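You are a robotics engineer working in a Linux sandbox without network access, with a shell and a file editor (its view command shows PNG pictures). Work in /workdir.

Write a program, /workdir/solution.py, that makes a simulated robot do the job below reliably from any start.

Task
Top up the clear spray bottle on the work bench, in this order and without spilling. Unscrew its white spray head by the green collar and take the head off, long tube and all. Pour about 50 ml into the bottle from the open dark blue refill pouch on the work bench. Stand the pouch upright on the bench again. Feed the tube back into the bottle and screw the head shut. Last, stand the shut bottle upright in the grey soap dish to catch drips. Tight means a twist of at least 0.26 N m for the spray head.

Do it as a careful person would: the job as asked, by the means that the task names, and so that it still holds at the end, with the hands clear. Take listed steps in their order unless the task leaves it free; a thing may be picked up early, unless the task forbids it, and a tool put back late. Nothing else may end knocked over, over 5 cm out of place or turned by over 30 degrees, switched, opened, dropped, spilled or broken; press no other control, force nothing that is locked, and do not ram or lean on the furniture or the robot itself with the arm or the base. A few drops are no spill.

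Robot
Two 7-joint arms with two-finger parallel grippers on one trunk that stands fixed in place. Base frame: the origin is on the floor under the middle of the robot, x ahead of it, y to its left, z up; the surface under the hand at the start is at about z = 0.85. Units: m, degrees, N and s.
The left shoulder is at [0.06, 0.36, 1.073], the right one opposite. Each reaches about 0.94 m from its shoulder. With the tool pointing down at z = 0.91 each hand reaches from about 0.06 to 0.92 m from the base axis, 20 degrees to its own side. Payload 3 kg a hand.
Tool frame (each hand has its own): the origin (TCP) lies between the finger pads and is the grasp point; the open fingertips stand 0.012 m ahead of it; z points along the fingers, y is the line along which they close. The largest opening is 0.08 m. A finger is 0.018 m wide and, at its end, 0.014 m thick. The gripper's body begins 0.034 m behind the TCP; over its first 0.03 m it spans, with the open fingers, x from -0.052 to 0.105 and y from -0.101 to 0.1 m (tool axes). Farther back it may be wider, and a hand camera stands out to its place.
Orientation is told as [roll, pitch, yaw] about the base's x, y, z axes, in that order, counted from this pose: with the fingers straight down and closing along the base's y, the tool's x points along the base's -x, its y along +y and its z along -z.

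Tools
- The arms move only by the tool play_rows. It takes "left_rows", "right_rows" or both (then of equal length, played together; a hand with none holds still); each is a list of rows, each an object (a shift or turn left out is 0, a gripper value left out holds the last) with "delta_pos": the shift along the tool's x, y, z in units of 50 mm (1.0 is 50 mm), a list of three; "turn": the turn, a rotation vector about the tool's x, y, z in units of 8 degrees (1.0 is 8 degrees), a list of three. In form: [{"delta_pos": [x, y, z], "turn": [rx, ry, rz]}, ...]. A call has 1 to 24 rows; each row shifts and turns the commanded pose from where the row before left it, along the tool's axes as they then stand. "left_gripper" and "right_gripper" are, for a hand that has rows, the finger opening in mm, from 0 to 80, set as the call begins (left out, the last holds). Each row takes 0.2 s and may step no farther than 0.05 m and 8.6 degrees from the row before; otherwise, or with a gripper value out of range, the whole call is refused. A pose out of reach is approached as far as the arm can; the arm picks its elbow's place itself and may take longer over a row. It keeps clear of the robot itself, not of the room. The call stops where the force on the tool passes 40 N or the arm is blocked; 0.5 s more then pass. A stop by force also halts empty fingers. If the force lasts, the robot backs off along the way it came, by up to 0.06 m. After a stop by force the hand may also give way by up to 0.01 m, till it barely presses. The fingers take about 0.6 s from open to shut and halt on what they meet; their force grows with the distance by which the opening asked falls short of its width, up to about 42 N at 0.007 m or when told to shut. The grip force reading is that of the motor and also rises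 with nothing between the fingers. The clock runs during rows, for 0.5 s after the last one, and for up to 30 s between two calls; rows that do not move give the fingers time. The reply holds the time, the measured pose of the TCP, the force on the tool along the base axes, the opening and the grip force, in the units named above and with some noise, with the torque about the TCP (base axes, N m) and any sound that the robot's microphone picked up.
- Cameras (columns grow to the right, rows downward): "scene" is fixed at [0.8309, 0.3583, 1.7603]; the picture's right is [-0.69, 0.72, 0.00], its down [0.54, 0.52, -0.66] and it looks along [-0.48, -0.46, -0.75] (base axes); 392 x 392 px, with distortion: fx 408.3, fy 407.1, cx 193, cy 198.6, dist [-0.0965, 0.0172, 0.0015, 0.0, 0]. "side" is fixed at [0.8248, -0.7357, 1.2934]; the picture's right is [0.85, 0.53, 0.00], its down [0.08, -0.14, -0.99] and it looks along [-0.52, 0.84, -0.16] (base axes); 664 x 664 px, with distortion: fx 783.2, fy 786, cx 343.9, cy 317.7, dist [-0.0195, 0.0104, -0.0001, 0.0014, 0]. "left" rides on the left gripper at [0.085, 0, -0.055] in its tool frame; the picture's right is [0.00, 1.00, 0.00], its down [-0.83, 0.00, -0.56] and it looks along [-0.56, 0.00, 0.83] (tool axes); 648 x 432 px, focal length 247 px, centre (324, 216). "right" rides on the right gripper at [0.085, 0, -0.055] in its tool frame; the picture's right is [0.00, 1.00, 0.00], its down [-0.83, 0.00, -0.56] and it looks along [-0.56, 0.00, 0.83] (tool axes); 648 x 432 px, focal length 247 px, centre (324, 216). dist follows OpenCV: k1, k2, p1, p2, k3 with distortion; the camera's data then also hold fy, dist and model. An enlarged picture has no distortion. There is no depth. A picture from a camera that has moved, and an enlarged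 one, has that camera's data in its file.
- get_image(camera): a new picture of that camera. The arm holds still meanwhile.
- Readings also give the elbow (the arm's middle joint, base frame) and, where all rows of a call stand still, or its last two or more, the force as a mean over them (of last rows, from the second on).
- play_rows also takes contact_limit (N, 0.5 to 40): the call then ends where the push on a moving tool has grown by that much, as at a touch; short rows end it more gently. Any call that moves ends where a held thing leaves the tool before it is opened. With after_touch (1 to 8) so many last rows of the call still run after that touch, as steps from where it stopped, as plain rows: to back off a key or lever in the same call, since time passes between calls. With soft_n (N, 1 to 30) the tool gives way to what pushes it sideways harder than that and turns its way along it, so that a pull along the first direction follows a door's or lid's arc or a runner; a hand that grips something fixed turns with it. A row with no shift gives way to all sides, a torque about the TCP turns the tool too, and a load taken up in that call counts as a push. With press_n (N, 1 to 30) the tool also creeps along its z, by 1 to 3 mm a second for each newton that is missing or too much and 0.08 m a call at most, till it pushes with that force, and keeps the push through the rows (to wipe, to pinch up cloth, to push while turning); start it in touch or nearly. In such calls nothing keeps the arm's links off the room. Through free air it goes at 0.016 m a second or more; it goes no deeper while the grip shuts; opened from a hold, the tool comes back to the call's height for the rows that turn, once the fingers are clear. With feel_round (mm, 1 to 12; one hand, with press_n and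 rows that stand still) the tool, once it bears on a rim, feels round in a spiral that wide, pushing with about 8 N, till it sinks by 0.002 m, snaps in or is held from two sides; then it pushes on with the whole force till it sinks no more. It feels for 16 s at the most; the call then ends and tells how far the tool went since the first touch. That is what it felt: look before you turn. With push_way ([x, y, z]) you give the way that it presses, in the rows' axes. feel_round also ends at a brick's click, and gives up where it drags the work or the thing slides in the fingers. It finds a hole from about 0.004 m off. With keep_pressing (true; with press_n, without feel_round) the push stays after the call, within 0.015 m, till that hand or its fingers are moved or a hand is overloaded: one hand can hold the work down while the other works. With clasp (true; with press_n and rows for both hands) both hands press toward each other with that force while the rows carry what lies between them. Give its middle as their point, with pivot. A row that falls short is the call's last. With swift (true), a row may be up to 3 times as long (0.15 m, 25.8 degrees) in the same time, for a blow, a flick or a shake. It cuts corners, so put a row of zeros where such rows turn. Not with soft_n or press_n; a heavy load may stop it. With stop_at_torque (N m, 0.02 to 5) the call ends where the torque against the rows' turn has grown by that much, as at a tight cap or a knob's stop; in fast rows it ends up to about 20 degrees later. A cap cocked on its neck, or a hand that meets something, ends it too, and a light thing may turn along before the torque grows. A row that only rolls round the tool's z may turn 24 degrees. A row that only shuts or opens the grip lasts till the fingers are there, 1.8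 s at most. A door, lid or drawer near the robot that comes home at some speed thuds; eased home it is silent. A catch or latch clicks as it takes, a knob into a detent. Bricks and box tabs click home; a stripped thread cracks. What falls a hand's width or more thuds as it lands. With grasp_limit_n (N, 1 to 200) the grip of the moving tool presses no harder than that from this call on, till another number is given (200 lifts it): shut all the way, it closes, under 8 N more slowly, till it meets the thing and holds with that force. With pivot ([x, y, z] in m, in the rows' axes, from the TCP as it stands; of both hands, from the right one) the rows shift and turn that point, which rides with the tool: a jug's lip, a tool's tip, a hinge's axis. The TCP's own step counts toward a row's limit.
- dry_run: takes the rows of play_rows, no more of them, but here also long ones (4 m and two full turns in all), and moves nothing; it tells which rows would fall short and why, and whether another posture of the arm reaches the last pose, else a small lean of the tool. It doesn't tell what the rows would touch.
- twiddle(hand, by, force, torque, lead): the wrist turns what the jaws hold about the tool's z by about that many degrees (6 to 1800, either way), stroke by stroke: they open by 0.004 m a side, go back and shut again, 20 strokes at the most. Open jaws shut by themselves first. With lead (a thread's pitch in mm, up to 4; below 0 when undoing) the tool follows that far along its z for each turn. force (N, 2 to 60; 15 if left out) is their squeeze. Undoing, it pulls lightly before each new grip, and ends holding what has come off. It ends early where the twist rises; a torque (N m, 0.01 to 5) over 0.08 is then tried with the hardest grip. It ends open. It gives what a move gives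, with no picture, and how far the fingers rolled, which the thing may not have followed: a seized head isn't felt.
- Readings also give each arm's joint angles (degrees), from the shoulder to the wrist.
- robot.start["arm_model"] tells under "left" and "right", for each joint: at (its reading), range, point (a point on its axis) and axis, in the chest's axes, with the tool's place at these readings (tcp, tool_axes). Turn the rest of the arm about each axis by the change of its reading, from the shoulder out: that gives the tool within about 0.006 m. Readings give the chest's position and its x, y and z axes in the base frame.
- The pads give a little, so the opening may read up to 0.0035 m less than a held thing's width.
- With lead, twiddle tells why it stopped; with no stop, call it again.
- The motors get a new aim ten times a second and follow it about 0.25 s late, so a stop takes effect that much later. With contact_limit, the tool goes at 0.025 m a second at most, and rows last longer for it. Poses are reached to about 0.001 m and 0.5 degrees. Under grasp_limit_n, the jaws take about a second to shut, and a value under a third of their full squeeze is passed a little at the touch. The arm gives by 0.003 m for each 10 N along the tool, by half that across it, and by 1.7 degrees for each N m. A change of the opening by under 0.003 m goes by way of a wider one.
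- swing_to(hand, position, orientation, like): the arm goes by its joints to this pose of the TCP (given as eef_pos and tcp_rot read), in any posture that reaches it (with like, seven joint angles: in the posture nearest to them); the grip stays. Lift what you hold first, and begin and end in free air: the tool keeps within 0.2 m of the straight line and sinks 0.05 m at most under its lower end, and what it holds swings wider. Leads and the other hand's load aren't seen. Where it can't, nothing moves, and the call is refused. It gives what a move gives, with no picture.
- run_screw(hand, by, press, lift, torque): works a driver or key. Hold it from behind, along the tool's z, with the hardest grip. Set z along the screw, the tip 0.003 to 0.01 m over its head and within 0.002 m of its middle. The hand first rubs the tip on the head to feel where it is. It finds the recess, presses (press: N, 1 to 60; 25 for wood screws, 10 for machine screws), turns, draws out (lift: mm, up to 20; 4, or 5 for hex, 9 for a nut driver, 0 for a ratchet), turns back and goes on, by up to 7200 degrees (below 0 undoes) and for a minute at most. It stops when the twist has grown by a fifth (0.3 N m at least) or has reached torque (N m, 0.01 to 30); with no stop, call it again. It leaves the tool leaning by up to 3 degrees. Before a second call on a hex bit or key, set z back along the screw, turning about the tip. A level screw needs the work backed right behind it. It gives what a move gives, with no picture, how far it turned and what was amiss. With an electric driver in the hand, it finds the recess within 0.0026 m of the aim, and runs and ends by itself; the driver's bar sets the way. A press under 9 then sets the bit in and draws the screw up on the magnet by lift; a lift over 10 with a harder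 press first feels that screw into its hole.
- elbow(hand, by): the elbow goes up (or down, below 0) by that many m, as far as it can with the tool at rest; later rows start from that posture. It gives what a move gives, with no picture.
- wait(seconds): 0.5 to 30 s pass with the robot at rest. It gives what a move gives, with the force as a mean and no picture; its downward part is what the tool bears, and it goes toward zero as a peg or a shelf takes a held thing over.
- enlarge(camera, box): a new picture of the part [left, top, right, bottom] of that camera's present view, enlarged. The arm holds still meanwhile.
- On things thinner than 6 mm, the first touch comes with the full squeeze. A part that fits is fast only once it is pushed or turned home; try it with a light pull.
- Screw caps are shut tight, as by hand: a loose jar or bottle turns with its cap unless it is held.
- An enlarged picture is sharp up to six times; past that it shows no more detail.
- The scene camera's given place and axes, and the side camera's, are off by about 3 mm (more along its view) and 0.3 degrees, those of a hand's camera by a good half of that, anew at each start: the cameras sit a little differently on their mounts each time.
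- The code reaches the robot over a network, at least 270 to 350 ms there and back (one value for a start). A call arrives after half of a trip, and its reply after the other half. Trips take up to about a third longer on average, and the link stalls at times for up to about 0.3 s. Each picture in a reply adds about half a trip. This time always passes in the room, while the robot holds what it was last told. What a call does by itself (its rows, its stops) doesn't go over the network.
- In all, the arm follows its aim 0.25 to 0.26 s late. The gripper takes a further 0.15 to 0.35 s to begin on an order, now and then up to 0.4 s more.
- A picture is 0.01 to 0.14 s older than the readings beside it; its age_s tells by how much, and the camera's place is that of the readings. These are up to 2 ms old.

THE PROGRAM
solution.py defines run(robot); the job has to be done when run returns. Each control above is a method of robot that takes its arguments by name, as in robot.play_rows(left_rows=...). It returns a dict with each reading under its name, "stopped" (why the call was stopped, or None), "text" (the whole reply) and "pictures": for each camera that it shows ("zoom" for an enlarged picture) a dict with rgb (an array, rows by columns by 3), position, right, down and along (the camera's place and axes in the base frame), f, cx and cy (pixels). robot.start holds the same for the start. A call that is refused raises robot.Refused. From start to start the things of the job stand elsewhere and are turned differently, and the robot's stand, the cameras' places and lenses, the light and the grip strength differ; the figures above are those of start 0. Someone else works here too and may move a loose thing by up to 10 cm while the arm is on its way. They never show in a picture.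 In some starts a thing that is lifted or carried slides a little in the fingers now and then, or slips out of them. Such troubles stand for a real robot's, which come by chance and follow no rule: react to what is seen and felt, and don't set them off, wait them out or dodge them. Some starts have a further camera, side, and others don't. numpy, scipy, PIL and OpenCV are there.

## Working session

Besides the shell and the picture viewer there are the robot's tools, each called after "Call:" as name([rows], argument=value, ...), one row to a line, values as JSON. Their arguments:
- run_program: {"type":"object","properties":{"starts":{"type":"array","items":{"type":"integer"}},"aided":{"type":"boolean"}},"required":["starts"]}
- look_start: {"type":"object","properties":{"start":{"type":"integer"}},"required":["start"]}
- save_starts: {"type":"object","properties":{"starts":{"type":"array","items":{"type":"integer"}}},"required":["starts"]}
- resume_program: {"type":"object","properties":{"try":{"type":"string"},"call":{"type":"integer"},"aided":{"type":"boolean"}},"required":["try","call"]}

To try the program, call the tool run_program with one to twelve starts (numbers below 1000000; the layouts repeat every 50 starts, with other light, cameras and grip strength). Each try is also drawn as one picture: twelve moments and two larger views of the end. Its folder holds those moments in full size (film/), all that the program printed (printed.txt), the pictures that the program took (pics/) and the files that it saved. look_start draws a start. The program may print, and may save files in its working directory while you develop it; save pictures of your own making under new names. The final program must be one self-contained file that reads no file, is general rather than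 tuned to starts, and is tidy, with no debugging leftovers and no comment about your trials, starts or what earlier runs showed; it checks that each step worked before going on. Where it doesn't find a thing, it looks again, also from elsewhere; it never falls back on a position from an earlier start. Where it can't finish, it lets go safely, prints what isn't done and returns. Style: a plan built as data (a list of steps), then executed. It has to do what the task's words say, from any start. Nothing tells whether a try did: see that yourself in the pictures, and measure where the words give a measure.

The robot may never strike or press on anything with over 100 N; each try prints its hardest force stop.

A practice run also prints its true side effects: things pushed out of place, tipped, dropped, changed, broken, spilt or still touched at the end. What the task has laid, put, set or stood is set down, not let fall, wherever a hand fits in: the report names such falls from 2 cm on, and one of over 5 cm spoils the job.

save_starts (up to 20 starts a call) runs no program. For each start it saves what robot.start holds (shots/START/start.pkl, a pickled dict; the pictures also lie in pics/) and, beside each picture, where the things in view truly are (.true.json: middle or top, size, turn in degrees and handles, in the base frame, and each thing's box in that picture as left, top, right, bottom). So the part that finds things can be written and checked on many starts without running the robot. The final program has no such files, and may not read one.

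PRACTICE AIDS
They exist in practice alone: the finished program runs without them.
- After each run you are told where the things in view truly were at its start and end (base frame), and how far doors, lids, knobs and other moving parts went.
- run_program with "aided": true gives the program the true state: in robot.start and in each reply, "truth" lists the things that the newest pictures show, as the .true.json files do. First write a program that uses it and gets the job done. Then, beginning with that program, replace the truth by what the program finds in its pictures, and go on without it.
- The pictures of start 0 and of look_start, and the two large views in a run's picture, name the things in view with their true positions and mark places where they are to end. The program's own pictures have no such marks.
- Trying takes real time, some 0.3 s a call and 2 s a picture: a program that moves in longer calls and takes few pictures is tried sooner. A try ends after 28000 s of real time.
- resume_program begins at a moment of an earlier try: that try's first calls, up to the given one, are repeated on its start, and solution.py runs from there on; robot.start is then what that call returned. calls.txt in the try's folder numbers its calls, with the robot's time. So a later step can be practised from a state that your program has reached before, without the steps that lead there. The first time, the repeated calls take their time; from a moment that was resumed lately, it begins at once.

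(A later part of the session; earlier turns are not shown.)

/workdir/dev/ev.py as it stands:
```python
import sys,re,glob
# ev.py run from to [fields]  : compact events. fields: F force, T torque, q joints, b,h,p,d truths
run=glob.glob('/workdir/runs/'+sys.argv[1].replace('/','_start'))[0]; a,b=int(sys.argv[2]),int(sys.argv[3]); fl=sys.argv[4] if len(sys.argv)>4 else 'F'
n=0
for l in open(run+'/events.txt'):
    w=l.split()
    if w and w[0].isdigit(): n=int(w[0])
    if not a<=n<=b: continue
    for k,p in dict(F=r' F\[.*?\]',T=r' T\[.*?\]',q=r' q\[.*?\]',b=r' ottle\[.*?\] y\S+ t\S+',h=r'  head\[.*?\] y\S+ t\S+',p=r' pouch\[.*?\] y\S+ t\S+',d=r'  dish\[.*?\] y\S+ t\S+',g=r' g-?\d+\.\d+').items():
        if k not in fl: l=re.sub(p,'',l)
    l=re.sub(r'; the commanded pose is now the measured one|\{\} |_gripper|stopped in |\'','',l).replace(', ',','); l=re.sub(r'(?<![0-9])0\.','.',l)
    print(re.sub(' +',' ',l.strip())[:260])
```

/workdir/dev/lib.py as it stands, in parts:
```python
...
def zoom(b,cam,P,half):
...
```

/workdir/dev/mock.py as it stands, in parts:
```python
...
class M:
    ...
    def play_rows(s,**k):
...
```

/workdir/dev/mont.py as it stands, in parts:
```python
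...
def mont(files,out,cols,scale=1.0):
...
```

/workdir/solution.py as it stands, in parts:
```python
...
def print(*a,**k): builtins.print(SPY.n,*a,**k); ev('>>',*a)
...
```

Call:
run_program(starts=[33,39,25,35,16,9,24,6,18,12,37,23], aided=true)

```text
start 33: the program ran to its end; ended at 726 s after 355 calls; force stops 0; side effects: none; picture: runs/027_start33/film.png
truly, at the start (base frame, m): spray bottle middle [0.48, 0.025, 0.969], turned -90.0 degrees; open refill pouch middle [0.415, -0.126, 0.975], turned 101.0 degrees; bench top top [0.635, -0.02, 0.85], turned -90.0 degrees; soap dish middle [0.72, 0.03, 0.862], turned -74.0 degrees; spray nozzle middle [0.48, -0.023, 1.12], turned to 90.0 degrees (shut 0.0, open 90.0); trigger middle [0.48, -0.008, 1.088], turned to -0.0 degrees (shut 0.0, open 19.0); spray head middle [0.48, 0.025, 0.999], turned -90.0 degrees; clay mask jar middle [0.92, -0.19, 1.367], turned -80.0 degrees; lid middle [0.92, -0.19, 1.39], turned -80.0 degrees; junior shampoo bottle middle [0.92, 0.17, 1.439], turned -80.0 degrees; mouthwash bottle middle [0.92, -0.06, 1.448], turned -89.0 degrees; soda crystals tub middle [0.92, 0.33, 1.405], turned -89.0 degrees; lid middle [0.92, 0.33, 1.466], turned -89.0 degrees
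truly, at the end (base frame, m): spray bottle middle [0.721, 0.031, 0.978], turned -66.0 degrees; open refill pouch middle [0.4, -0.414, 0.975], turned 80.0 degrees; bench top top [0.635, -0.02, 0.85], turned -90.0 degrees; soap dish middle [0.72, 0.03, 0.862], turned -74.0 degrees
truly, parts that move: spray nozzle turns from 0 (shut) to 90 (open) degrees: 90 at the start, 90 to 90 on the way, 90 at the end; trigger turns from 0 (shut) to 19 (open) degrees: -0 at the start, -0 to -0 on the way, -0 at the end; middle bench drawer slides from 0 (shut) to 340 (open) mm: 0 at the start, 0 to 0 on the way, 0 at the end
355 Done: poured about 51 ml.

start 39: the program ran to its end; ended at 700 s after 340 calls; force stops 0; side effects: none; picture: runs/027_start39/film.png
truly, at the start (base frame, m): spray bottle middle [0.43, -0.042, 0.969], turned -90.0 degrees; open refill pouch middle [0.27, -0.221, 0.975], turned -35.0 degrees; bench top top [0.585, -0.07, 0.85], turned -90.0 degrees; soap dish middle [0.625, -0.122, 0.862], turned 18.0 degrees; spray head middle [0.43, -0.042, 0.999], turned -90.0 degrees; spray nozzle middle [0.43, -0.09, 1.12], turned to 90.0 degrees (shut 0.0, open 90.0); trigger middle [0.43, -0.075, 1.088], turned to -0.0 degrees (shut 0.0, open 19.0); clay mask jar middle [0.87, -0.24, 1.367], turned -80.0 degrees; lid middle [0.87, -0.24, 1.39], turned -80.0 degrees
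truly, at the end (base frame, m): spray bottle middle [0.625, -0.122, 0.978], turned -134.0 degrees; open refill pouch middle [0.404, -0.415, 0.975], turned 80.0 degrees; bench top top [0.585, -0.07, 0.85], turned -90.0 degrees; soap dish middle [0.625, -0.122, 0.862], turned 18.0 degrees; spray nozzle middle [0.584, -0.146, 1.129], turned to 90.0 degrees (shut 0.0, open 90.0)
truly, parts that move: spray nozzle turns from 0 (shut) to 90 (open) degrees: 90 at the start, 90 to 90 on the way, 90 at the end; trigger turns from 0 (shut) to 19 (open) degrees: -0 at the start, -0 to -0 on the way, -0 at the end; middle bench drawer slides from 0 (shut) to 340 (open) mm: 0 at the start, 0 to 0 on the way, 0 at the end; right bench drawer slides from 0 (shut) to 340 (open) mm: 0 at the start, 0 to 0 on the way, 0 at the end
340 Done: poured about 51 ml.

start 25: the program ran to its end; ended at 304 s after 121 calls; force stops 0; side effects: spray bench tipped; spray bench was dropped, not set down; picture: runs/027_start25/film.png
truly, at the start (base frame, m): spray bottle middle [0.359, 0.05, 0.969], turned -90.0 degrees; open refill pouch middle [0.521, -0.036, 0.975], turned -55.0 degrees; bench top top [0.585, -0.07, 0.85], turned -90.0 degrees; soap dish middle [0.377, 0.211, 0.862], turned -41.0 degrees; spray nozzle middle [0.359, 0.002, 1.12], turned to 90.0 degrees (shut 0.0, open 90.0); trigger middle [0.359, 0.016, 1.088], turned to -0.0 degrees (shut 0.0, open 19.0); spray head middle [0.359, 0.049, 0.999], turned -90.0 degrees; soda crystals tub middle [0.87, 0.28, 1.405], turned -89.0 degrees; fabric softener middle [0.87, 0.45, 1.473], turned -98.0 degrees; junior shampoo bottle middle [0.87, 0.12, 1.439], turned -80.0 degrees; shower gel bottle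 middle [0.87, 0.01, 1.43], turned -98.0 degrees
truly, at the end (base frame, m): spray bottle middle [0.458, 0.086, 0.876], turned -22.0 degrees; open refill pouch middle [0.361, -0.422, 0.975], turned 80.0 degrees; bench top top [0.585, -0.07, 0.85], turned -90.0 degrees; soap dish middle [0.377, 0.211, 0.862], turned -41.0 degrees
truly, parts that move: spray nozzle turns from 0 (shut) to 90 (open) degrees: 90 at the start, 90 to 90 on the way, 90 at the end; trigger turns from 0 (shut) to 19 (open) degrees: -0 at the start, -0 to -0 on the way, -0 at the end; middle bench drawer slides from 0 (shut) to 340 (open) mm: 0 at the start, 0 to 0 on the way, 0 at the end; right bench drawer slides from 0 (shut) to 340 (open) mm: 0 at the start, 0 to 0 on the way, 0 at the end
39 Setback: the collar is not seen where it was expected.
55 Setback: the bottle, the pouch and the dish are not all seen standing on the bench.
71 Setback: the bottle, the pouch and the dish are not all seen standing on the bench.
87 Setback: the bottle, the pouch and the dish are not all seen standing on the bench.
103 Setback: the bottle, the pouch and the dish are not all seen standing on the bench.
119 Setback: the bottle, the pouch and the dish are not all seen standing on the bench.
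119 Not done: unscrew the spray head and take it off; pour from the pouch into the bottle; stand the pouch on the bench again; feed the tube back into the bottle; screw the spray head shut; stand the bottle in the soap dish; take the hands away

start 35: the program ran to its end; ended at 781 s after 396 calls; force stops 0; side effects: none; picture: runs/027_start35/film.png
truly, at the start (base frame, m): spray bottle middle [0.371, 0.05, 0.969], turned -90.0 degrees; open refill pouch middle [0.303, -0.145, 0.975], turned 29.0 degrees; bench top top [0.585, -0.07, 0.85], turned -90.0 degrees; soap dish middle [0.567, -0.028, 0.862], turned 153.0 degrees; spray head middle [0.371, 0.05, 0.999], turned -90.0 degrees; spray nozzle middle [0.371, 0.002, 1.12], turned to 90.0 degrees (shut 0.0, open 90.0); soda crystals tub middle [0.87, 0.28, 1.405], turned -89.0 degrees; trigger middle [0.371, 0.017, 1.088], turned to -0.0 degrees (shut 0.0, open 19.0); lid middle [0.87, 0.28, 1.466], turned -89.0 degrees; junior shampoo bottle middle [0.87, 0.12, 1.439], turned -80.0 degrees; junior shampoo bottle flip lid middle [0.87, 0.12, 1.542], turned to -0.0 degrees (shut 0.0, open 150.0); shower gel bottle middle [0.87, 0.01, 1.43], turned -98.0 degrees; fabric softener middle [0.87, 0.45, 1.473], turned -98.0 degrees; lid middle [0.87, -0.24, 1.39], turned -80.0 degrees; clay mask jar middle [0.87, -0.24, 1.367], turned -80.0 degrees; mouthwash bottle middle [0.87, -0.11, 1.448], turned -89.0 degrees
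truly, at the end (base frame, m): spray bottle middle [0.57, -0.029, 0.978], turned -12.0 degrees; open refill pouch middle [0.358, -0.417, 0.975], turned 77.0 degrees; bench top top [0.585, -0.07, 0.85], turned -90.0 degrees; soap dish middle [0.567, -0.028, 0.862], turned 153.0 degrees
truly, parts that move: spray nozzle turns from 0 (shut) to 90 (open) degrees: 90 at the start, 90 to 90 on the way, 90 at the end; trigger turns from 0 (shut) to 19 (open) degrees: -0 at the start, -0 to -0 on the way, -0 at the end; junior shampoo bottle flip lid turns from 0 (shut) to 150 (open) degrees: -0 at the start, -0 to -0 on the way, -0 at the end; middle bench drawer slides from 0 (shut) to 340 (open) mm: 0 at the start, 0 to 0 on the way, 0 at the end; right bench drawer slides from 0 (shut) to 340 (open) mm: 0 at the start, 0 to 0 on the way, 0 at the end; left bench drawer slides from 0 (shut) to 340 (open) mm: 0 at the start, 0 to 0 on the way, 0 at the end
37 Setback: the collar is not seen where it was expected.
396 Done: poured about 51 ml.

start 16: the program ran to its end; ended at 754 s after 392 calls; force stops 0; side effects: none; picture: runs/027_start16/film.png
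truly, at the start (base frame, m): spray bottle middle [0.626, -0.05, 0.969], turned -90.0 degrees; open refill pouch middle [0.578, -0.176, 0.975], turned 163.0 degrees; bench top top [0.835, -0.17, 0.85], turned -90.0 degrees; soap dish middle [0.669, 0.145, 0.862], turned -8.0 degrees; spray nozzle middle [0.626, -0.098, 1.12], turned to 90.0 degrees (shut 0.0, open 90.0); spray head middle [0.626, -0.05, 0.999], turned -90.0 degrees; trigger middle [0.626, -0.083, 1.088], turned to -0.0 degrees (shut 0.0, open 19.0)
truly, at the end (base frame, m): spray bottle middle [0.669, 0.147, 0.978], turned -4.0 degrees; open refill pouch middle [0.561, -0.417, 0.975], turned 81.0 degrees; bench top top [0.835, -0.17, 0.85], turned -90.0 degrees; soap dish middle [0.669, 0.145, 0.862], turned -8.0 degrees
truly, parts that move: spray nozzle turns from 0 (shut) to 90 (open) degrees: 90 at the start, 90 to 90 on the way, 90 at the end; trigger turns from 0 (shut) to 19 (open) degrees: -0 at the start, -0 to -0 on the way, -0 at the end; utility room light switch turns from -7 (shut) to 7 (open) degrees: 7 at the start, 7 to 7 on the way, 7 at the end; bathroom light switch turns from -7 (shut) to 7 (open) degrees: 7 at the start, 7 to 7 on the way, 7 at the end; middle bench drawer slides from 0 (shut) to 340 (open) mm: 0 at the start, 0 to 0 on the way, 0 at the end; left bench drawer slides from 0 (shut) to 340 (open) mm: 0 at the start, 0 to 0 on the way, 0 at the end; right bench drawer slides from 0 (shut) to 340 (open) mm: 0 at the start, 0 to 0 on the way, 0 at the end
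392 Done: poured about 48 ml.

start 9: the program ran to its end; ended at 695 s after 344 calls; force stops 0; side effects: none; picture: runs/027_start9/film.png
truly, at the start (base frame, m): spray bottle middle [0.409, 0.15, 0.969], turned -90.0 degrees; open refill pouch middle [0.345, -0.146, 0.975], turned 81.0 degrees; bench top top [0.635, 0.03, 0.85], turned -90.0 degrees; soap dish middle [0.51, 0.009, 0.862], turned 86.0 degrees; spray nozzle middle [0.409, 0.102, 1.12], turned to 90.0 degrees (shut 0.0, open 90.0); trigger middle [0.409, 0.116, 1.088], turned to -0.0 degrees (shut 0.0, open 19.0); spray head middle [0.409, 0.149, 0.999], turned -90.0 degrees
truly, at the end (base frame, m): spray bottle middle [0.512, 0.007, 0.978], turned -71.0 degrees; open refill pouch middle [0.383, -0.333, 0.975], turned 81.0 degrees; bench top top [0.635, 0.03, 0.85], turned -90.0 degrees; soap dish middle [0.51, 0.009, 0.862], turned 86.0 degrees
truly, parts that move: spray nozzle turns from 0 (shut) to 90 (open) degrees: 90 at the start, 90 to 90 on the way, 90 at the end; trigger turns from 0 (shut) to 19 (open) degrees: -0 at the start, -0 to -0 on the way, -0 at the end; middle bench drawer slides from 0 (shut) to 340 (open) mm: 0 at the start, 0 to 0 on the way, 0 at the end; right bench drawer slides from 0 (shut) to 340 (open) mm: 0 at the start, 0 to 0 on the way, 0 at the end
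344 Done: poured about 51 ml.

start 24: the program ran to its end; ended at 748 s after 385 calls; force stops 0; side effects: none; picture: runs/027_start24/film.png
truly, at the start (base frame, m): spray bottle middle [0.371, 0.1, 0.969], turned -90.0 degrees; open refill pouch middle [0.308, -0.294, 0.975], turned 47.0 degrees; bench top top [0.585, -0.02, 0.85], turned -90.0 degrees; soap dish middle [0.58, 0.011, 0.862], turned -26.0 degrees; spray head middle [0.371, 0.1, 0.999], turned -90.0 degrees; spray nozzle middle [0.371, 0.052, 1.12], turned to 90.0 degrees (shut 0.0, open 90.0); trigger middle [0.371, 0.067, 1.088], turned to -0.0 degrees (shut 0.0, open 19.0); clay mask jar middle [0.87, -0.19, 1.367], turned -80.0 degrees; lid middle [0.87, -0.19, 1.39], turned -80.0 degrees; mouthwash bottle middle [0.87, -0.06, 1.448], turned -89.0 degrees; measuring jug middle [0.581, -0.27, 0.922], turned -120.0 degrees
truly, at the end (base frame, m): spray bottle middle [0.574, 0.006, 0.978], turned -30.0 degrees; open refill pouch middle [0.352, -0.394, 0.975], turned 80.0 degrees; bench top top [0.585, -0.02, 0.85], turned -90.0 degrees; soap dish middle [0.58, 0.011, 0.862], turned -26.0 degrees
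truly, parts that move: spray nozzle turns from 0 (shut) to 90 (open) degrees: 90 at the start, 90 to 90 on the way, 90 at the end; trigger turns from 0 (shut) to 19 (open) degrees: -0 at the start, -0 to -0 on the way, -0 at the end; right bench drawer slides from 0 (shut) to 340 (open) mm: 0 at the start, 0 to 0 on the way, 0 at the end; middle bench drawer slides from 0 (shut) to 340 (open) mm: 0 at the start, 0 to 0 on the way, 0 at the end
385 Done: poured about 49 ml.

start 6: the program ran to its end; ended at 744 s after 377 calls; force stops 0; side effects: none; picture: runs/027_start6/film.png
truly, at the start (base frame, m): spray bottle middle [0.43, 0.11, 0.969], turned -90.0 degrees; open refill pouch middle [0.349, -0.292, 0.975], turned 41.0 degrees; bench top top [0.585, -0.07, 0.85], turned -90.0 degrees; soap dish middle [0.518, -0.037, 0.862], turned 1.0 degrees; spray head middle [0.43, 0.11, 0.999], turned -90.0 degrees; spray nozzle middle [0.43, 0.062, 1.12], turned to 90.0 degrees (shut 0.0, open 90.0); trigger middle [0.43, 0.077, 1.088], turned to -0.0 degrees (shut 0.0, open 19.0); junior shampoo bottle middle [0.87, 0.12, 1.439], turned -80.0 degrees; soda crystals tub middle [0.87, 0.28, 1.405], turned -89.0 degrees; lid middle [0.87, 0.28, 1.466], turned -89.0 degrees
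truly, at the end (base frame, m): spray bottle middle [0.518, -0.037, 0.978], turned -11.0 degrees; open refill pouch middle [0.389, -0.398, 0.975], turned 79.0 degrees; bench top top [0.585, -0.07, 0.85], turned -90.0 degrees; soap dish middle [0.518, -0.037, 0.862], turned 1.0 degrees
truly, parts that move: spray nozzle turns from 0 (shut) to 90 (open) degrees: 90 at the start, 90 to 90 on the way, 90 at the end; trigger turns from 0 (shut) to 19 (open) degrees: -0 at the start, -0 to -0 on the way, -0 at the end; middle bench drawer slides from 0 (shut) to 340 (open) mm: 0 at the start, 0 to 0 on the way, 0 at the end; right bench drawer slides from 0 (shut) to 340 (open) mm: 0 at the start, 0 to 0 on the way, 0 at the end; left bench drawer slides from 0 (shut) to 340 (open) mm: 0 at the start, 0 to 0 on the way, 0 at the end
377 Done: poured about 48 ml.

start 18: the program ran to its end; ended at 850 s after 383 calls; force stops 0; side effects: none; picture: runs/027_start18/film.png
truly, at the start (base frame, m): spray bottle middle [0.43, 0.061, 0.969], turned -90.0 degrees; open refill pouch middle [0.364, -0.114, 0.975], turned 14.0 degrees; bench top top [0.585, -0.02, 0.85], turned -90.0 degrees; soap dish middle [0.844, 0.099, 0.862], turned 176.0 degrees; spray head middle [0.43, 0.06, 0.999], turned -90.0 degrees; spray nozzle middle [0.43, 0.013, 1.12], turned to 90.0 degrees (shut 0.0, open 90.0); trigger middle [0.43, 0.027, 1.088], turned to -0.0 degrees (shut 0.0, open 19.0); lid middle [0.87, -0.19, 1.39], turned -80.0 degrees; clay mask jar middle [0.87, -0.19, 1.367], turned -80.0 degrees; mouthwash bottle middle [0.87, -0.06, 1.448], turned -89.0 degrees; junior shampoo bottle middle [0.87, 0.17, 1.439], turned -80.0 degrees
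truly, at the end (base frame, m): spray bottle middle [0.448, 0.049, 0.969], turned -89.0 degrees; open refill pouch middle [0.401, -0.413, 0.975], turned 78.0 degrees; bench top top [0.585, -0.02, 0.85], turned -90.0 degrees; soap dish middle [0.844, 0.099, 0.862], turned 176.0 degrees
truly, parts that move: spray nozzle turns from 0 (shut) to 90 (open) degrees: 90 at the start, 90 to 90 on the way, 90 at the end; trigger turns from 0 (shut) to 19 (open) degrees: -0 at the start, -0 to -0 on the way, -0 at the end; shower gel bottle flip lid turns from 0 (shut) to 150 (open) degrees: -0 at the start, -0 to -0 on the way, -0 at the end; middle bench drawer slides from 0 (shut) to 340 (open) mm: 0 at the start, 0 to 0 on the way, 0 at the end; junior shampoo bottle flip lid turns from 0 (shut) to 150 (open) degrees: -0 at the start, -0 to -0 on the way, -0 at the end
235 Setback: the tube's tip is not seen over the bottle.
303 Setback: the collar is not seen where it was expected.
345 Setback: the collar is not seen where it was expected.
347 Setback: a move of the left hand was stopped: stopped in row 14 (left hand): the held thing left the tool; the commanded pose is now the measured one.
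365 Setback: the bottle, the pouch and the dish are not all seen standing on the bench.
381 Setback: the bottle, the pouch and the dish are not all seen standing on the bench.
381 Not done: feed the tube back into the bottle; screw the spray head shut; stand the bottle in the soap dish; take the hands away

start 12: the program ran to its end; ended at 681 s after 338 calls; force stops 0; side effects: none; picture: runs/027_start12/film.png
truly, at the start (base frame, m): spray bottle middle [0.368, 0.1, 0.969], turned -90.0 degrees; open refill pouch middle [0.41, -0.22, 0.975], turned -94.0 degrees; bench top top [0.585, -0.02, 0.85], turned -90.0 degrees; soap dish middle [0.437, -0.025, 0.862], turned -8.0 degrees; spray head middle [0.368, 0.099, 0.999], turned -90.0 degrees; spray nozzle middle [0.368, 0.052, 1.12], turned to 90.0 degrees (shut 0.0, open 90.0); trigger middle [0.368, 0.066, 1.088], turned to -0.0 degrees (shut 0.0, open 19.0); measuring jug middle [0.579, -0.27, 0.922], turned -120.0 degrees
truly, at the end (base frame, m): spray bottle middle [0.439, -0.027, 0.978], turned -16.0 degrees; open refill pouch middle [0.36, -0.375, 0.975], turned 78.0 degrees; bench top top [0.585, -0.02, 0.85], turned -90.0 degrees; soap dish middle [0.437, -0.025, 0.862], turned -8.0 degrees; spray nozzle middle [0.482, -0.048, 1.129], turned to 90.0 degrees (shut 0.0, open 90.0)
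truly, parts that move: spray nozzle turns from 0 (shut) to 90 (open) degrees: 90 at the start, 90 to 90 on the way, 90 at the end; trigger turns from 0 (shut) to 19 (open) degrees: -0 at the start, -0 to -0 on the way, -0 at the end; middle bench drawer slides from 0 (shut) to 340 (open) mm: 0 at the start, 0 to 0 on the way, 0 at the end; right bench drawer slides from 0 (shut) to 340 (open) mm: 0 at the start, 0 to 0 on the way, 0 at the end
338 Done: poured about 51 ml.

start 37: the program ran to its end; ended at 719 s after 378 calls; force stops 0; side effects: none; picture: runs/027_start37/film.png
truly, at the start (base frame, m): spray bottle middle [0.36, 0.1, 0.969], turned -90.0 degrees; open refill pouch middle [0.531, 0.011, 0.975], turned 41.0 degrees; bench top top [0.585, -0.02, 0.85], turned -90.0 degrees; soap dish middle [0.437, 0.359, 0.862], turned -36.0 degrees; spray nozzle middle [0.36, 0.052, 1.12], turned to 90.0 degrees (shut 0.0, open 90.0); spray head middle [0.36, 0.099, 0.999], turned -90.0 degrees; trigger middle [0.36, 0.066, 1.088], turned to -0.0 degrees (shut 0.0, open 19.0); soda crystals tub middle [0.87, 0.33, 1.405], turned -89.0 degrees; lid middle [0.87, 0.33, 1.466], turned -89.0 degrees; junior shampoo bottle middle [0.87, 0.17, 1.439], turned -80.0 degrees
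truly, at the end (base frame, m): spray bottle middle [0.439, 0.36, 0.978], turned -15.0 degrees; open refill pouch middle [0.341, -0.398, 0.975], turned 80.0 degrees; bench top top [0.585, -0.02, 0.85], turned -90.0 degrees; soap dish middle [0.437, 0.359, 0.862], turned -36.0 degrees; spray head middle [0.439, 0.36, 1.009], turned -37.0 degrees; spray nozzle middle [0.477, 0.332, 1.129], turned to 90.0 degrees (shut 0.0, open 90.0); trigger middle [0.466, 0.341, 1.098], turned to -0.0 degrees (shut 0.0, open 19.0)
truly, parts that move: spray nozzle turns from 0 (shut) to 90 (open) degrees: 90 at the start, 90 to 90 on the way, 90 at the end; trigger turns from 0 (shut) to 19 (open) degrees: -0 at the start, -0 to -0 on the way, -0 at the end; middle bench drawer slides from 0 (shut) to 340 (open) mm: 0 at the start, 0 to 0 on the way, 0 at the end; right bench drawer slides from 0 (shut) to 340 (open) mm: 0 at the start, 0 to 0 on the way, 0 at the end; left bench drawer slides from 0 (shut) to 340 (open) mm: 0 at the start, 0 to 0 on the way, 0 at the end
378 Done: poured about 51 ml.

start 23: the program ran to its end; ended at 695 s after 349 calls; force stops 0; side effects: none; picture: runs/027_start23/film.png
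truly, at the start (base frame, m): spray bottle middle [0.63, 0.145, 0.969], turned -90.0 degrees; open refill pouch middle [0.609, -0.297, 0.975], turned -91.0 degrees; bench top top [0.785, 0.08, 0.85], turned -90.0 degrees; soap dish middle [0.722, 0.058, 0.862], turned -95.0 degrees; spray head middle [0.63, 0.144, 0.999], turned -90.0 degrees; spray nozzle middle [0.63, 0.097, 1.12], turned to 90.0 degrees (shut 0.0, open 90.0); trigger middle [0.63, 0.111, 1.088], turned to -0.0 degrees (shut 0.0, open 19.0)
truly, at the end (base frame, m): spray bottle middle [0.722, 0.056, 0.978], turned -97.0 degrees; open refill pouch middle [0.511, -0.414, 0.975], turned 80.0 degrees; bench top top [0.785, 0.08, 0.85], turned -90.0 degrees; soap dish middle [0.722, 0.058, 0.862], turned -95.0 degrees
truly, parts that move: spray nozzle turns from 0 (shut) to 90 (open) degrees: 90 at the start, 90 to 90 on the way, 90 at the end; trigger turns from 0 (shut) to 19 (open) degrees: -0 at the start, -0 to -0 on the way, -0 at the end; right bench drawer slides from 0 (shut) to 340 (open) mm: 0 at the start, 0 to 0 on the way, 0 at the end; middle bench drawer slides from 0 (shut) to 340 (open) mm: 0 at the start, 0 to 0 on the way, 0 at the end
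349 Done: poured about 49 ml.
```

```bash
cd /workdir/dev; python3 ev.py 027/25 28 41 FTb | cut -c1-250; echo; python3 ev.py 027/35 26 39 FTb | cut -c1-250
```

```text
28 dry every row is in reach
29 70.8 L [.3726,.1288,1.0792] F[-.3,-.4,.1] T[.0,.02,-.02] w.0801 | ottle[.359,.05,.969] y-90.0 t0
SEE collar [7] [.3602,.05,269.9636,.0] .45 err [1.2,1.0] 0
31 74.4 {left: 48} L [.3595,.0499,1.0792] F[.1,.2,.9] T[.01,.03,.02] w.0479 | ottle[.359,.05,.969] y-90.0 t0
32 76.6 {left: 0,grasp_limit_n: 200} L [.3594,.0496,1.0792] F[.2,.1,-.7] T[.01,.0,.04] w.0321 | ottle[.359,.05,.969] y-90.0 t0
33 78.5 L [.3599,.0501,1.1093] F[-.2,.9,-1.5] T[.02,.0,-.01] w.0321 | ottle[.36,.051,.999] y-90.0 t0
34 80.8 L [.4496,.0491,1.1085] F[.0,-.6,-.7] T[-.01,.01,.01] w.0321 | ottle[.45,.05,.998] y-89.0 t0
35 84.5 {contact_limit: 2.5} L [.4502,.0503,1.0865] F[-.1,-.7,-.7] T[-.01,-.04,.0] w.0321 | ottle[.45,.051,.976] y-89.0 t0
36 86.7 {contact_limit: 2.5} L [.45,.0498,1.0793] F[.7,.3,.6] T[.02,-.04,-.01] w.0321 STOP row 7 (left hand): the force on the tool changed by as much as was asked; the commanded pose now lies on the rows line,as far along as the tool got | ottle[.45
37 88.4 {left: 48,grasp_limit_n: 200} L [.4499,.0499,1.0793] F[.0,.7,.5] T[-.01,.01,.0] w.0483 | ottle[.457,.05,.969] y-90.0 t0
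38 90.6 L [.4617,.1289,1.08] F[.5,.0,-1.4] T[-.04,.02,-.02] w.0483 | ottle[.469,.129,.97] y-90.0 t0
SEE collar [8] [.4729,-.0184,270.5884,.0] .11 NONE err [3.9,-146.4] 1
>> Setback: the collar is not seen where it was expected.
40 96.3 {left: 80} L [.3612,.38,1.42] F[.3,-.3,-.7] T[-.02,-.03,-.03] w.0801 {heard: thud} | ottle[.458,.086,.876] y-22.0 t94

27 dry every row is in reach
28 62.0 L [.3827,.1269,1.08] F[.5,-.1,-.6] T[.03,.01,-.01] w.0798 | ottle[.371,.05,.969] y-90.0 t0
SEE collar [7] [.3708,.0493,269.7131,.0] .44 err [-.2,-.7] 0
30 65.4 {left: 48} L [.3709,.0499,1.0783] F[.2,.7,-.3] T[.0,-.03,.03] w.0479 | ottle[.371,.05,.969] y-90.0 t0
31 67.5 {left: 0,grasp_limit_n: 200} L [.3709,.0501,1.0785] F[.3,-.4,.5] T[.0,.01,-.03] w.0324 | ottle[.371,.05,.969] y-90.0 t0
32 70.0 L [.3718,.051,1.1085] F[.2,.2,-1.4] T[.05,.01,.03] w.0326 | ottle[.372,.057,.989] y-91.0 t4
33 72.2 L [.4497,.0502,1.1101] F[.0,-.5,-.6] T[.02,.0,-.01] w.0326 | ottle[.45,.056,.99] y-91.0 t4
34 75.6 {contact_limit: 2.5} L [.4505,.05,1.0904] F[.6,.2,-.6] T[-.04,.0,.02] w.0326 STOP row 13 (left hand): the force on the tool changed by as much as was asked; the commanded pose now lies on the rows line,as far along as the tool got | ottle[.45
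35 77.0 {left: 48,grasp_limit_n: 200} L [.4505,.05,1.0903] F[-.7,-.3,.1] T[-.01,.03,.01] w.0476 | ottle[.443,.056,.97] y-92.0 t3
36 79.1 L [.4639,.129,1.09] F[.1,.0,-1.0] T[-.01,.0,.01] w.0476 | ottle[.456,.134,.97] y-92.0 t3
SEE collar [8] [.4564,.1272,270.4874,.0] .11 NONE err [.4,-4.8] 2
>> Setback: the collar is not seen where it was expected.
38 84.7 {left: 80} L [.3592,.3776,1.4207] F[.2,-.1,-.2] T[.0,.02,-.03] w.0796 | ottle[.455,.142,.969] y-92.0 t0
```

```bash
cd /workdir/dev; grep -n "==\|>>" ../runs/027_start18/events.txt | head -40; python3 slides.py '027*' | cut -c1-250
```

```text
1:== survey 0
10:== make_room 8
27:== park_pouch 24
41:== centre_bottle 37
59:== unscrew 54
120:== take_head_off 114
127:== hold_head_aside 120
128:== park_pouch 120
129:== sight_neck 120
133:== take_pouch 124
143:== pour 132
198:== stand_pouch 186
207:== park_pouch 194
208:== regain_head 194
209:== feed_tube 194
251:>> Setback: the tube's tip is not seen over the bottle.
261:== regain_head 244
262:== feed_tube 244
318:== seat_collar 299
323:>> Setback: the collar is not seen where it was expected.
333:== regain_head 312
334:== feed_tube 312
364:== seat_collar 341
369:>> Setback: the collar is not seen where it was expected.
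372:>> Setback: a move of the left hand was stopped: stopped in row 14 (left hand): the held thing left the tool; the commanded pose is now the measured one.
392:>> Setback: the bottle, the pouch and the dish are not all seen standing on the bench.
410:>> Setback: the bottle, the pouch and the dish are not all seen standing on the bench.
411:>> Not done: feed the tube back into the bottle; screw the spray head shut; stand the bottle in the soap dish; take the hands away
027_start12: 
027_start16: 
027_start18: 120:head MOVED [38. 43. 16.] 11deg; 195L:head slid 5 t50; 288L:head slid 6 t11; 289L:head slid 4 t7; 347L:ottle slid 309 t0; 
027_start23: 
027_start24: 98R:ottle slid 4 t1; 
027_start25: 38:ottle MOVED [12. 79.  1.] 0deg; 38:head MOVED [12. 79.  1.] 0deg; 40:ottle MOVED [-11. -43. -94.] 68deg; 
027_start33: 
027_start35: 32L:head slid 10 t4; 36:ottle MOVED [13. 78.  0.] 0deg; 36:head MOVED [13. 78.  0.] 0deg; 38:ottle MOVED [-1.  8. -1.] 0deg; 38:head MOVED [-1. 10. -1.] 0deg; 
027_start37: 
027_start39: 
/027_start6: 
/027_start9: 
```

```bash
cd /workdir/dev; ls ../runs/027_start25/pics | head -40 | tr '\n' ' '; sed -n 30,42p ../runs/027_start25/calls.txt | cut -c1-300; grep -n "^3[5-8] " ../runs/027_start25/events.txt | cut -c1-600
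```

```text
000_left.json 000_left.png 000_right.json 000_right.png 000_scene.json 000_scene.png 000_side.json 000_side.png 002_left.json 002_left.png 005_right.json 005_right.png 007_left.json 007_left.png 010_right.json 010_right.png 015_right.json 015_right.png 030_right.json 030_right.png 036_left.json 036_left.png 039_zoom.json 039_zoom.png 051_zoom.json 051_zoom.png 054_left.json 054_left.png 056_right.json 056_right.png 059_left.json 059_left.png 061_right.json 061_right.png 064_left.json 064_left.png 066_right.json 066_right.png 069_left.json 069_left.png 30 71.2 s enlarge
31 74.4 s play_rows
32 76.6 s play_rows
33 78.5 s play_rows
34 80.8 s play_rows
35 84.5 s play_rows
36 86.7 s play_rows
37 88.4 s play_rows
38 90.6 s play_rows
39 91.0 s enlarge
40 96.3 s play_rows
41 96.8 s get_image
42 101.0 s play_rows
39:35 84.5 {'contact_limit': 2.5} L [0.4502, 0.0503, 1.0865] F[-0.1, -0.7, -0.7] T[-0.01, -0.04, 0.0] w0.0321 g36.3 q[4, -3, 10, 142, 94, 87, 40]   | ottle[0.45, 0.051, 0.976] y-89.0 t0  head[0.45, 0.05, 1.006] y-89.0 t0 pouch[0.361, -0.422, 0.975] y80.0 t0  dish[0.377, 0.211, 0.862] y-41.0 t0
40:36 86.7 {'contact_limit': 2.5} L [0.45, 0.0498, 1.0793] F[0.7, 0.3, 0.6] T[0.02, -0.04, -0.01] w0.0321 g36.3 q[4, -2, 10, 142, 94, 87, 39] STOP stopped in row 7 (left hand): the force on the tool changed by as much as was asked; the commanded pose now lies on the row's line, as far along as the tool got  | ottle[0.45, 0.05, 0.969] y-89.0 t0  head[0.45, 0.05, 0.999] y-89.0 t0 pouch[0.361, -0.422, 0.975] y80.0 t0  dish[0.377, 0.211, 0.862] y-41.0 t0
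41:37 88.4 {'left_gripper': 48, 'grasp_limit_n': 200} L [0.4499, 0.0499, 1.0793] F[0.0, 0.7, 0.5] T[-0.01, 0.01, 0.0] w0.0483 g0.0 q[4, -2, 10, 142, 94, 87, 39]   | ottle[0.457, 0.05, 0.969] y-90.0 t0  head[0.457, 0.049, 0.999] y-90.0 t0 pouch[0.361, -0.422, 0.975] y80.0 t0  dish[0.377, 0.211, 0.862] y-41.0 t0
42:38 90.6 {} L [0.4617, 0.1289, 1.08] F[0.5, 0.0, -1.4] T[-0.04, 0.02, -0.02] w0.0483 g0.1 q[-1, -2, 4, 142, 85, 94, 39]   | ottle[0.469, 0.129, 0.97] y-90.0 t0  head[0.469, 0.128, 1.0] y-90.0 t0 pouch[0.361, -0.422, 0.975] y80.0 t0  dish[0.377, 0.211, 0.862] y-41.0 t0
```

```bash
cd /workdir/dev; cat mont.py; python3 - <<'E'
import cv2,glob
from mont import mont
a=sorted(glob.glob('../runs/027_start25/pics/*zoom.png'))[:2]+sorted(glob.glob('../runs/027_start35/pics/*zoom.png'))[:2]
mont([cv2.resize(cv2.imread(f),(540,360)) for f in a],'../tmp/a.png',2)
E
```

```text
import sys,cv2,numpy as np
def mont(files,out,cols,scale=1.0):
    ims=[cv2.imread(f) if isinstance(f,str) else f for f in files]
    ims=[cv2.resize(i,None,fx=scale,fy=scale,interpolation=cv2.INTER_AREA if scale<1 else cv2.INTER_CUBIC) for i in ims]
    h=max(i.shape[0] for i in ims); w=max(i.shape[1] for i in ims)
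    rows=(len(ims)+cols-1)//cols
    M=np.zeros((rows*h,cols*w,3),np.uint8)
    for k,i in enumerate(ims):
        M[k//cols*h:k//cols*h+i.shape[0],k%cols*w:k%cols*w+i.shape[1]]=i
        if isinstance(files[k],str): cv2.putText(M,files[k][-28:],(k%cols*w+3,k//cols*h+12),0,0.4,(0,255,255),1)
    cv2.imwrite(out,M)
if __name__=='__main__':
    mont(sys.argv[4:],sys.argv[1],int(sys.argv[2]),float(sys.argv[3]))
```

View /workdir/tmp/a.png

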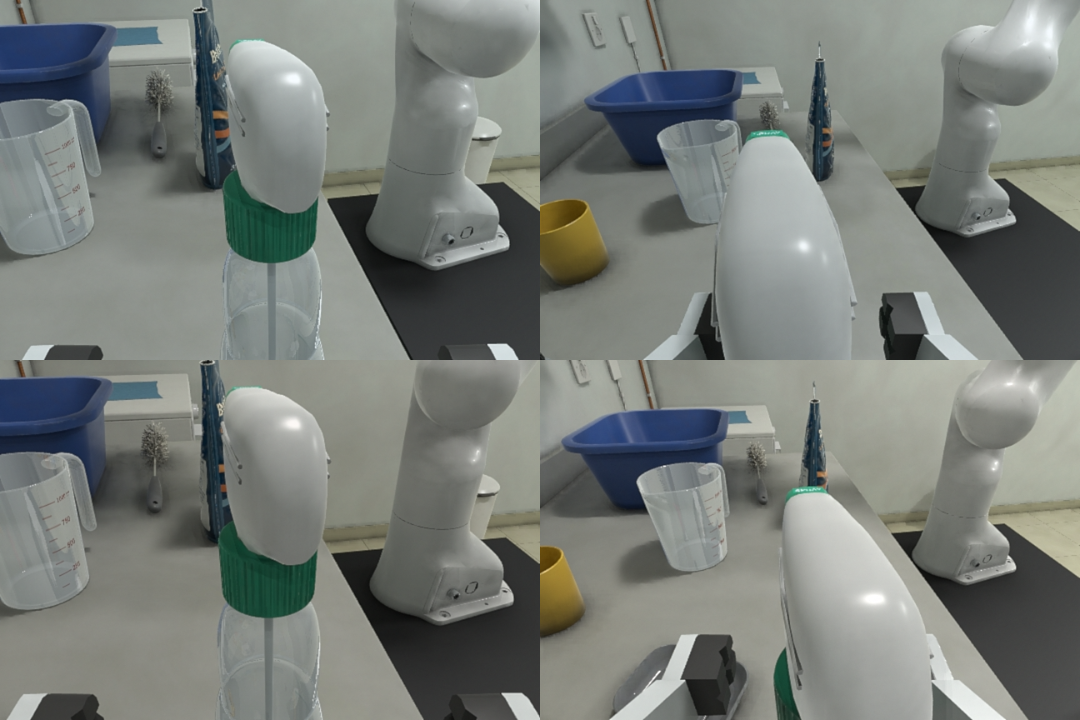

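```bash
cd /workdir; cat > dev/probe.py <<'E'
import numpy as np
def show(tag,x):
    T={o['name']:o for o in (x['truth']['things'] if isinstance(x['truth'],dict) else x['truth'])} if x.get('truth') else {}
    b=T.get('spray bottle',{})
    print(tag,x['time'],x['left_eef_pos'],x['left_width'],x.get('left_mean force',x['left_wrist_force']),x['left_torque'],b.get('centre'),b.get('tilt'),x.get('stopped'),x.get('heard'))
def mv(r,d,n=4,**k): return r.play_rows(left_rows=[{'delta_pos':[v/50/n for v in d]}]*n+[{}]*2,**k)
E
cp dev/probe.py solution.py; cat >> solution.py <<'E'
def run(r):
    show('start',r.start)
    print(r.start['text'][:900])
    for i in range(8):
        show('back5',mv(r,[0,0,-5]))
E
```

```text
(no output)
```

Call:
resume_program(try="027_start25", call=37, aided=true)

```text
start 25: the program ran to its end; ended at 105 s after 8 calls; force stops 0; side effects: none; picture: runs/028_start25/film.png
truly, at the start (base frame, m): spray bottle middle [0.359, 0.05, 0.969], turned -90.0 degrees; open refill pouch middle [0.521, -0.036, 0.975], turned -55.0 degrees; bench top top [0.585, -0.07, 0.85], turned -90.0 degrees; soap dish middle [0.377, 0.211, 0.862], turned -41.0 degrees; spray nozzle middle [0.359, 0.002, 1.12], turned to 90.0 degrees (shut 0.0, open 90.0); trigger middle [0.359, 0.016, 1.088], turned to -0.0 degrees (shut 0.0, open 19.0); spray head middle [0.359, 0.049, 0.999], turned -90.0 degrees; soda crystals tub middle [0.87, 0.28, 1.405], turned -89.0 degrees; fabric softener middle [0.87, 0.45, 1.473], turned -98.0 degrees; junior shampoo bottle middle [0.87, 0.12, 1.439], turned -80.0 degrees; shower gel bottle middle [0.87, 0.01, 1.43], turned -98.0 degrees
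truly, at the end (base frame, m): spray bottle middle [0.46, 0.059, 0.969], turned -88.0 degrees; open refill pouch middle [0.361, -0.422, 0.975], turned 80.0 degrees; bench top top [0.585, -0.07, 0.85], turned -90.0 degrees; soap dish middle [0.377, 0.211, 0.862], turned -41.0 degrees; spray head middle [0.46, 0.059, 0.999], turned -88.0 degrees; trigger middle [0.461, 0.026, 1.088], turned to -0.0 degrees (shut 0.0, open 19.0); spray nozzle middle [0.462, 0.011, 1.12], turned to 90.0 degrees (shut 0.0, open 90.0); vial cap middle [0.699, 0.0, 0.904], turned -90.0 degrees; scouring sponge middle [0.56, 0.3, 0.865]; funnel middle [0.679, 0.22, 0.912], turned -90.0 degrees; oil vial middle [0.699, 0.0, 0.879], turned -90.0 degrees; measuring jug middle [0.57, -0.32, 0.922], turned -120.0 degrees; plastic tumbler middle [0.749, -0.18, 0.896], turned -90.0 degrees; bottle brush middle [0.454, -0.65, 0.882], turned -88.0 degrees
truly, parts that move: spray nozzle turns from 0 (shut) to 90 (open) degrees: 90 at the start, 90 to 90 on the way, 90 at the end; trigger turns from 0 (shut) to 19 (open) degrees: -0 at the start, -0 to -0 on the way, -0 at the end
start 88.4 [0.4498, 0.0501, 1.0792] 0.0484 [0.06, 0.27, 0.05] [-0.01, 0.03, 0.01] [0.457, 0.05, 0.969] 0 None None
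time: 88.4
left_eef_pos: [0.4498, 0.0501, 1.0792]
left_tcp_rot: [-67.7, 89.9, 13.0]
left_wrist_force: [0.8, -0.2, -0.2]
left_mean force: [0.06, 0.27, 0.05]
left_torque: [-0.01, 0.03, 0.01]
left_width: 0.0484
left_grip_force: 0.1
left_joint angles: [4.5, -1.8, 10.2, 142.2, 94.3, 86.8, 39.3]
left_elbow: [0.1303, 0.3422, 1.3901]
right_eef_pos: [0.3621, -0.4221, 1.2514]
right_tcp_rot: [0.0, 65.0, -89.6]
right_wrist_force: [-0.4, 0.6, 0.2]
right_mean force: [0.22, -0.07, 0.09]
right_torque: [0.0, 0.02, 0.01]
right_width: 0.0335
right_grip_force: 0.0
right_joint angles: [-7.0, -31.8, -28.9, 131.7, 42.1, 109.8, 64.8]
right_elbow: [-0.047, -0.3881, 1.3811]
left joints allow a turn about the tool's z of: [240.0, -70.0]
chest position: [-0.0, 0.0002, 1.0729]
chest axes: [[1.0, 0.0, 0.0], [0.0, 1.0, 0.0], [0.0, 0.0, 1.0]]
back5 90.6 [0.4504, 0.0545, 1.0799] 0.0484 [-0.24, -0.04, -0.68] [-0.01, 0.05, -0.02] [0.458, 0.054, 0.97] 0 None None
back5 92.7 [0.452, 0.0582, 1.0793] 0.0484 [0.2, -0.07, -0.56] [-0.01, -0.01, 0.01] [0.459, 0.058, 0.969] 0 None None
back5 94.7 [0.4524, 0.0632, 1.0785] 0.0484 [0.58, 0.05, 0.02] [0.01, 0.0, -0.02] [0.459, 0.059, 0.969] 0 None None
back5 96.8 [0.4535, 0.0684, 1.0795] 0.0484 [0.15, 0.03, 0.14] [0.01, -0.01, 0.0] [0.46, 0.059, 0.969] 0 None None
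back5 98.9 [0.4546, 0.0741, 1.0806] 0.0484 [-0.09, -0.24, -0.13] [0.01, 0.0, 0.03] [0.46, 0.059, 0.969] 0 None None
back5 101.0 [0.4558, 0.078, 1.0796] 0.0484 [0.3, -0.23, 0.03] [0.02, 0.0, 0.0] [0.46, 0.059, 0.969] 0 None None
back5 103.1 [0.4572, 0.0825, 1.0794] 0.0484 [0.07, 0.07, 0.02] [-0.01, -0.04, 0.0] [0.46, 0.059, 0.969] 0 None None
back5 105.1 [0.4572, 0.0863, 1.0797] 0.0484 [0.12, 0.05, -0.12] [0.04, -0.02, 0.0] [0.46, 0.059, 0.969] 0 None None
```

```bash
cd /workdir; cp dev/probe.py solution.py; cat >> solution.py <<'E'
def run(r):
    show('start',r.start)
    show('down3',r.play_rows(left_rows=[{'delta_pos':[-3/50,0,0]},{},{}]))
    show('back5',r.play_rows(left_rows=[{'delta_pos':[0,0,-5/50]}]))
    show('back5',r.play_rows(left_rows=[{'delta_pos':[0,0,-5/50]}]))
    show('back5',r.play_rows(left_rows=[{'delta_pos':[0,0,-5/50]}]))
E
```

```text
(no output)
```

Call:
resume_program(try="027_start25", call=37, aided=true)

```text
start 25: the program ran to its end; ended at 93 s after 4 calls; force stops 0; side effects: none; picture: runs/029_start25/film.png
truly, at the start (base frame, m): spray bottle middle [0.359, 0.05, 0.969], turned -90.0 degrees; open refill pouch middle [0.521, -0.036, 0.975], turned -55.0 degrees; bench top top [0.585, -0.07, 0.85], turned -90.0 degrees; soap dish middle [0.377, 0.211, 0.862], turned -41.0 degrees; spray nozzle middle [0.359, 0.002, 1.12], turned to 90.0 degrees (shut 0.0, open 90.0); trigger middle [0.359, 0.016, 1.088], turned to -0.0 degrees (shut 0.0, open 19.0); spray head middle [0.359, 0.049, 0.999], turned -90.0 degrees; soda crystals tub middle [0.87, 0.28, 1.405], turned -89.0 degrees; fabric softener middle [0.87, 0.45, 1.473], turned -98.0 degrees; junior shampoo bottle middle [0.87, 0.12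, 1.439], turned -80.0 degrees; shower gel bottle middle [0.87, 0.01, 1.43], turned -98.0 degrees
truly, at the end (base frame, m): spray bottle middle [0.456, 0.05, 0.969], turned -90.0 degrees; open refill pouch middle [0.361, -0.422, 0.975], turned 80.0 degrees; bench top top [0.585, -0.07, 0.85], turned -90.0 degrees; soap dish middle [0.377, 0.211, 0.862], turned -41.0 degrees; spray head middle [0.456, 0.05, 0.999], turned -90.0 degrees; trigger middle [0.456, 0.017, 1.088], turned to -0.0 degrees (shut 0.0, open 19.0); spray nozzle middle [0.456, 0.002, 1.12], turned to 90.0 degrees (shut 0.0, open 90.0); vial cap middle [0.699, 0.0, 0.904], turned -90.0 degrees; oil vial middle [0.699, 0.0, 0.879], turned -90.0 degrees; scouring sponge middle [0.56, 0.3, 0.865]; funnel middle [0.679, 0.22, 0.912], turned -90.0 degrees; measuring jug middle [0.57, -0.32, 0.922], turned -120.0 degrees; plastic tumbler middle [0.749, -0.18, 0.896], turned -90.0 degrees; bottle brush middle [0.454, -0.65, 0.882], turned -88.0 degrees
truly, parts that move: spray nozzle turns from 0 (shut) to 90 (open) degrees: 90 at the start, 90 to 90 on the way, 90 at the end; trigger turns from 0 (shut) to 19 (open) degrees: -0 at the start, -0 to -0 on the way, -0 at the end
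start 88.4 [0.4498, 0.0501, 1.0792] 0.0484 [0.06, 0.27, 0.05] [-0.01, 0.03, 0.01] [0.457, 0.05, 0.969] 0 None None
down3 90.0 [0.4505, 0.0492, 1.0766] 0.0484 [-0.15, 0.05, 1.43] [-0.01, 0.04, -0.02] [0.456, 0.05, 0.969] 0 None None
back5 91.1 [0.4515, 0.0542, 1.0768] 0.0484 [1.3, -0.2, -0.8] [0.02, -0.01, -0.02] [0.456, 0.05, 0.969] 0 None None
back5 92.2 [0.4518, 0.0592, 1.0767] 0.0484 [0.1, 0.1, 0.2] [0.0, 0.0, -0.02] [0.456, 0.05, 0.969] 0 None None
back5 93.3 [0.4513, 0.0647, 1.0765] 0.0484 [0.0, 0.1, -0.7] [-0.01, -0.01, 0.02] [0.456, 0.05, 0.969] 0 None None
```

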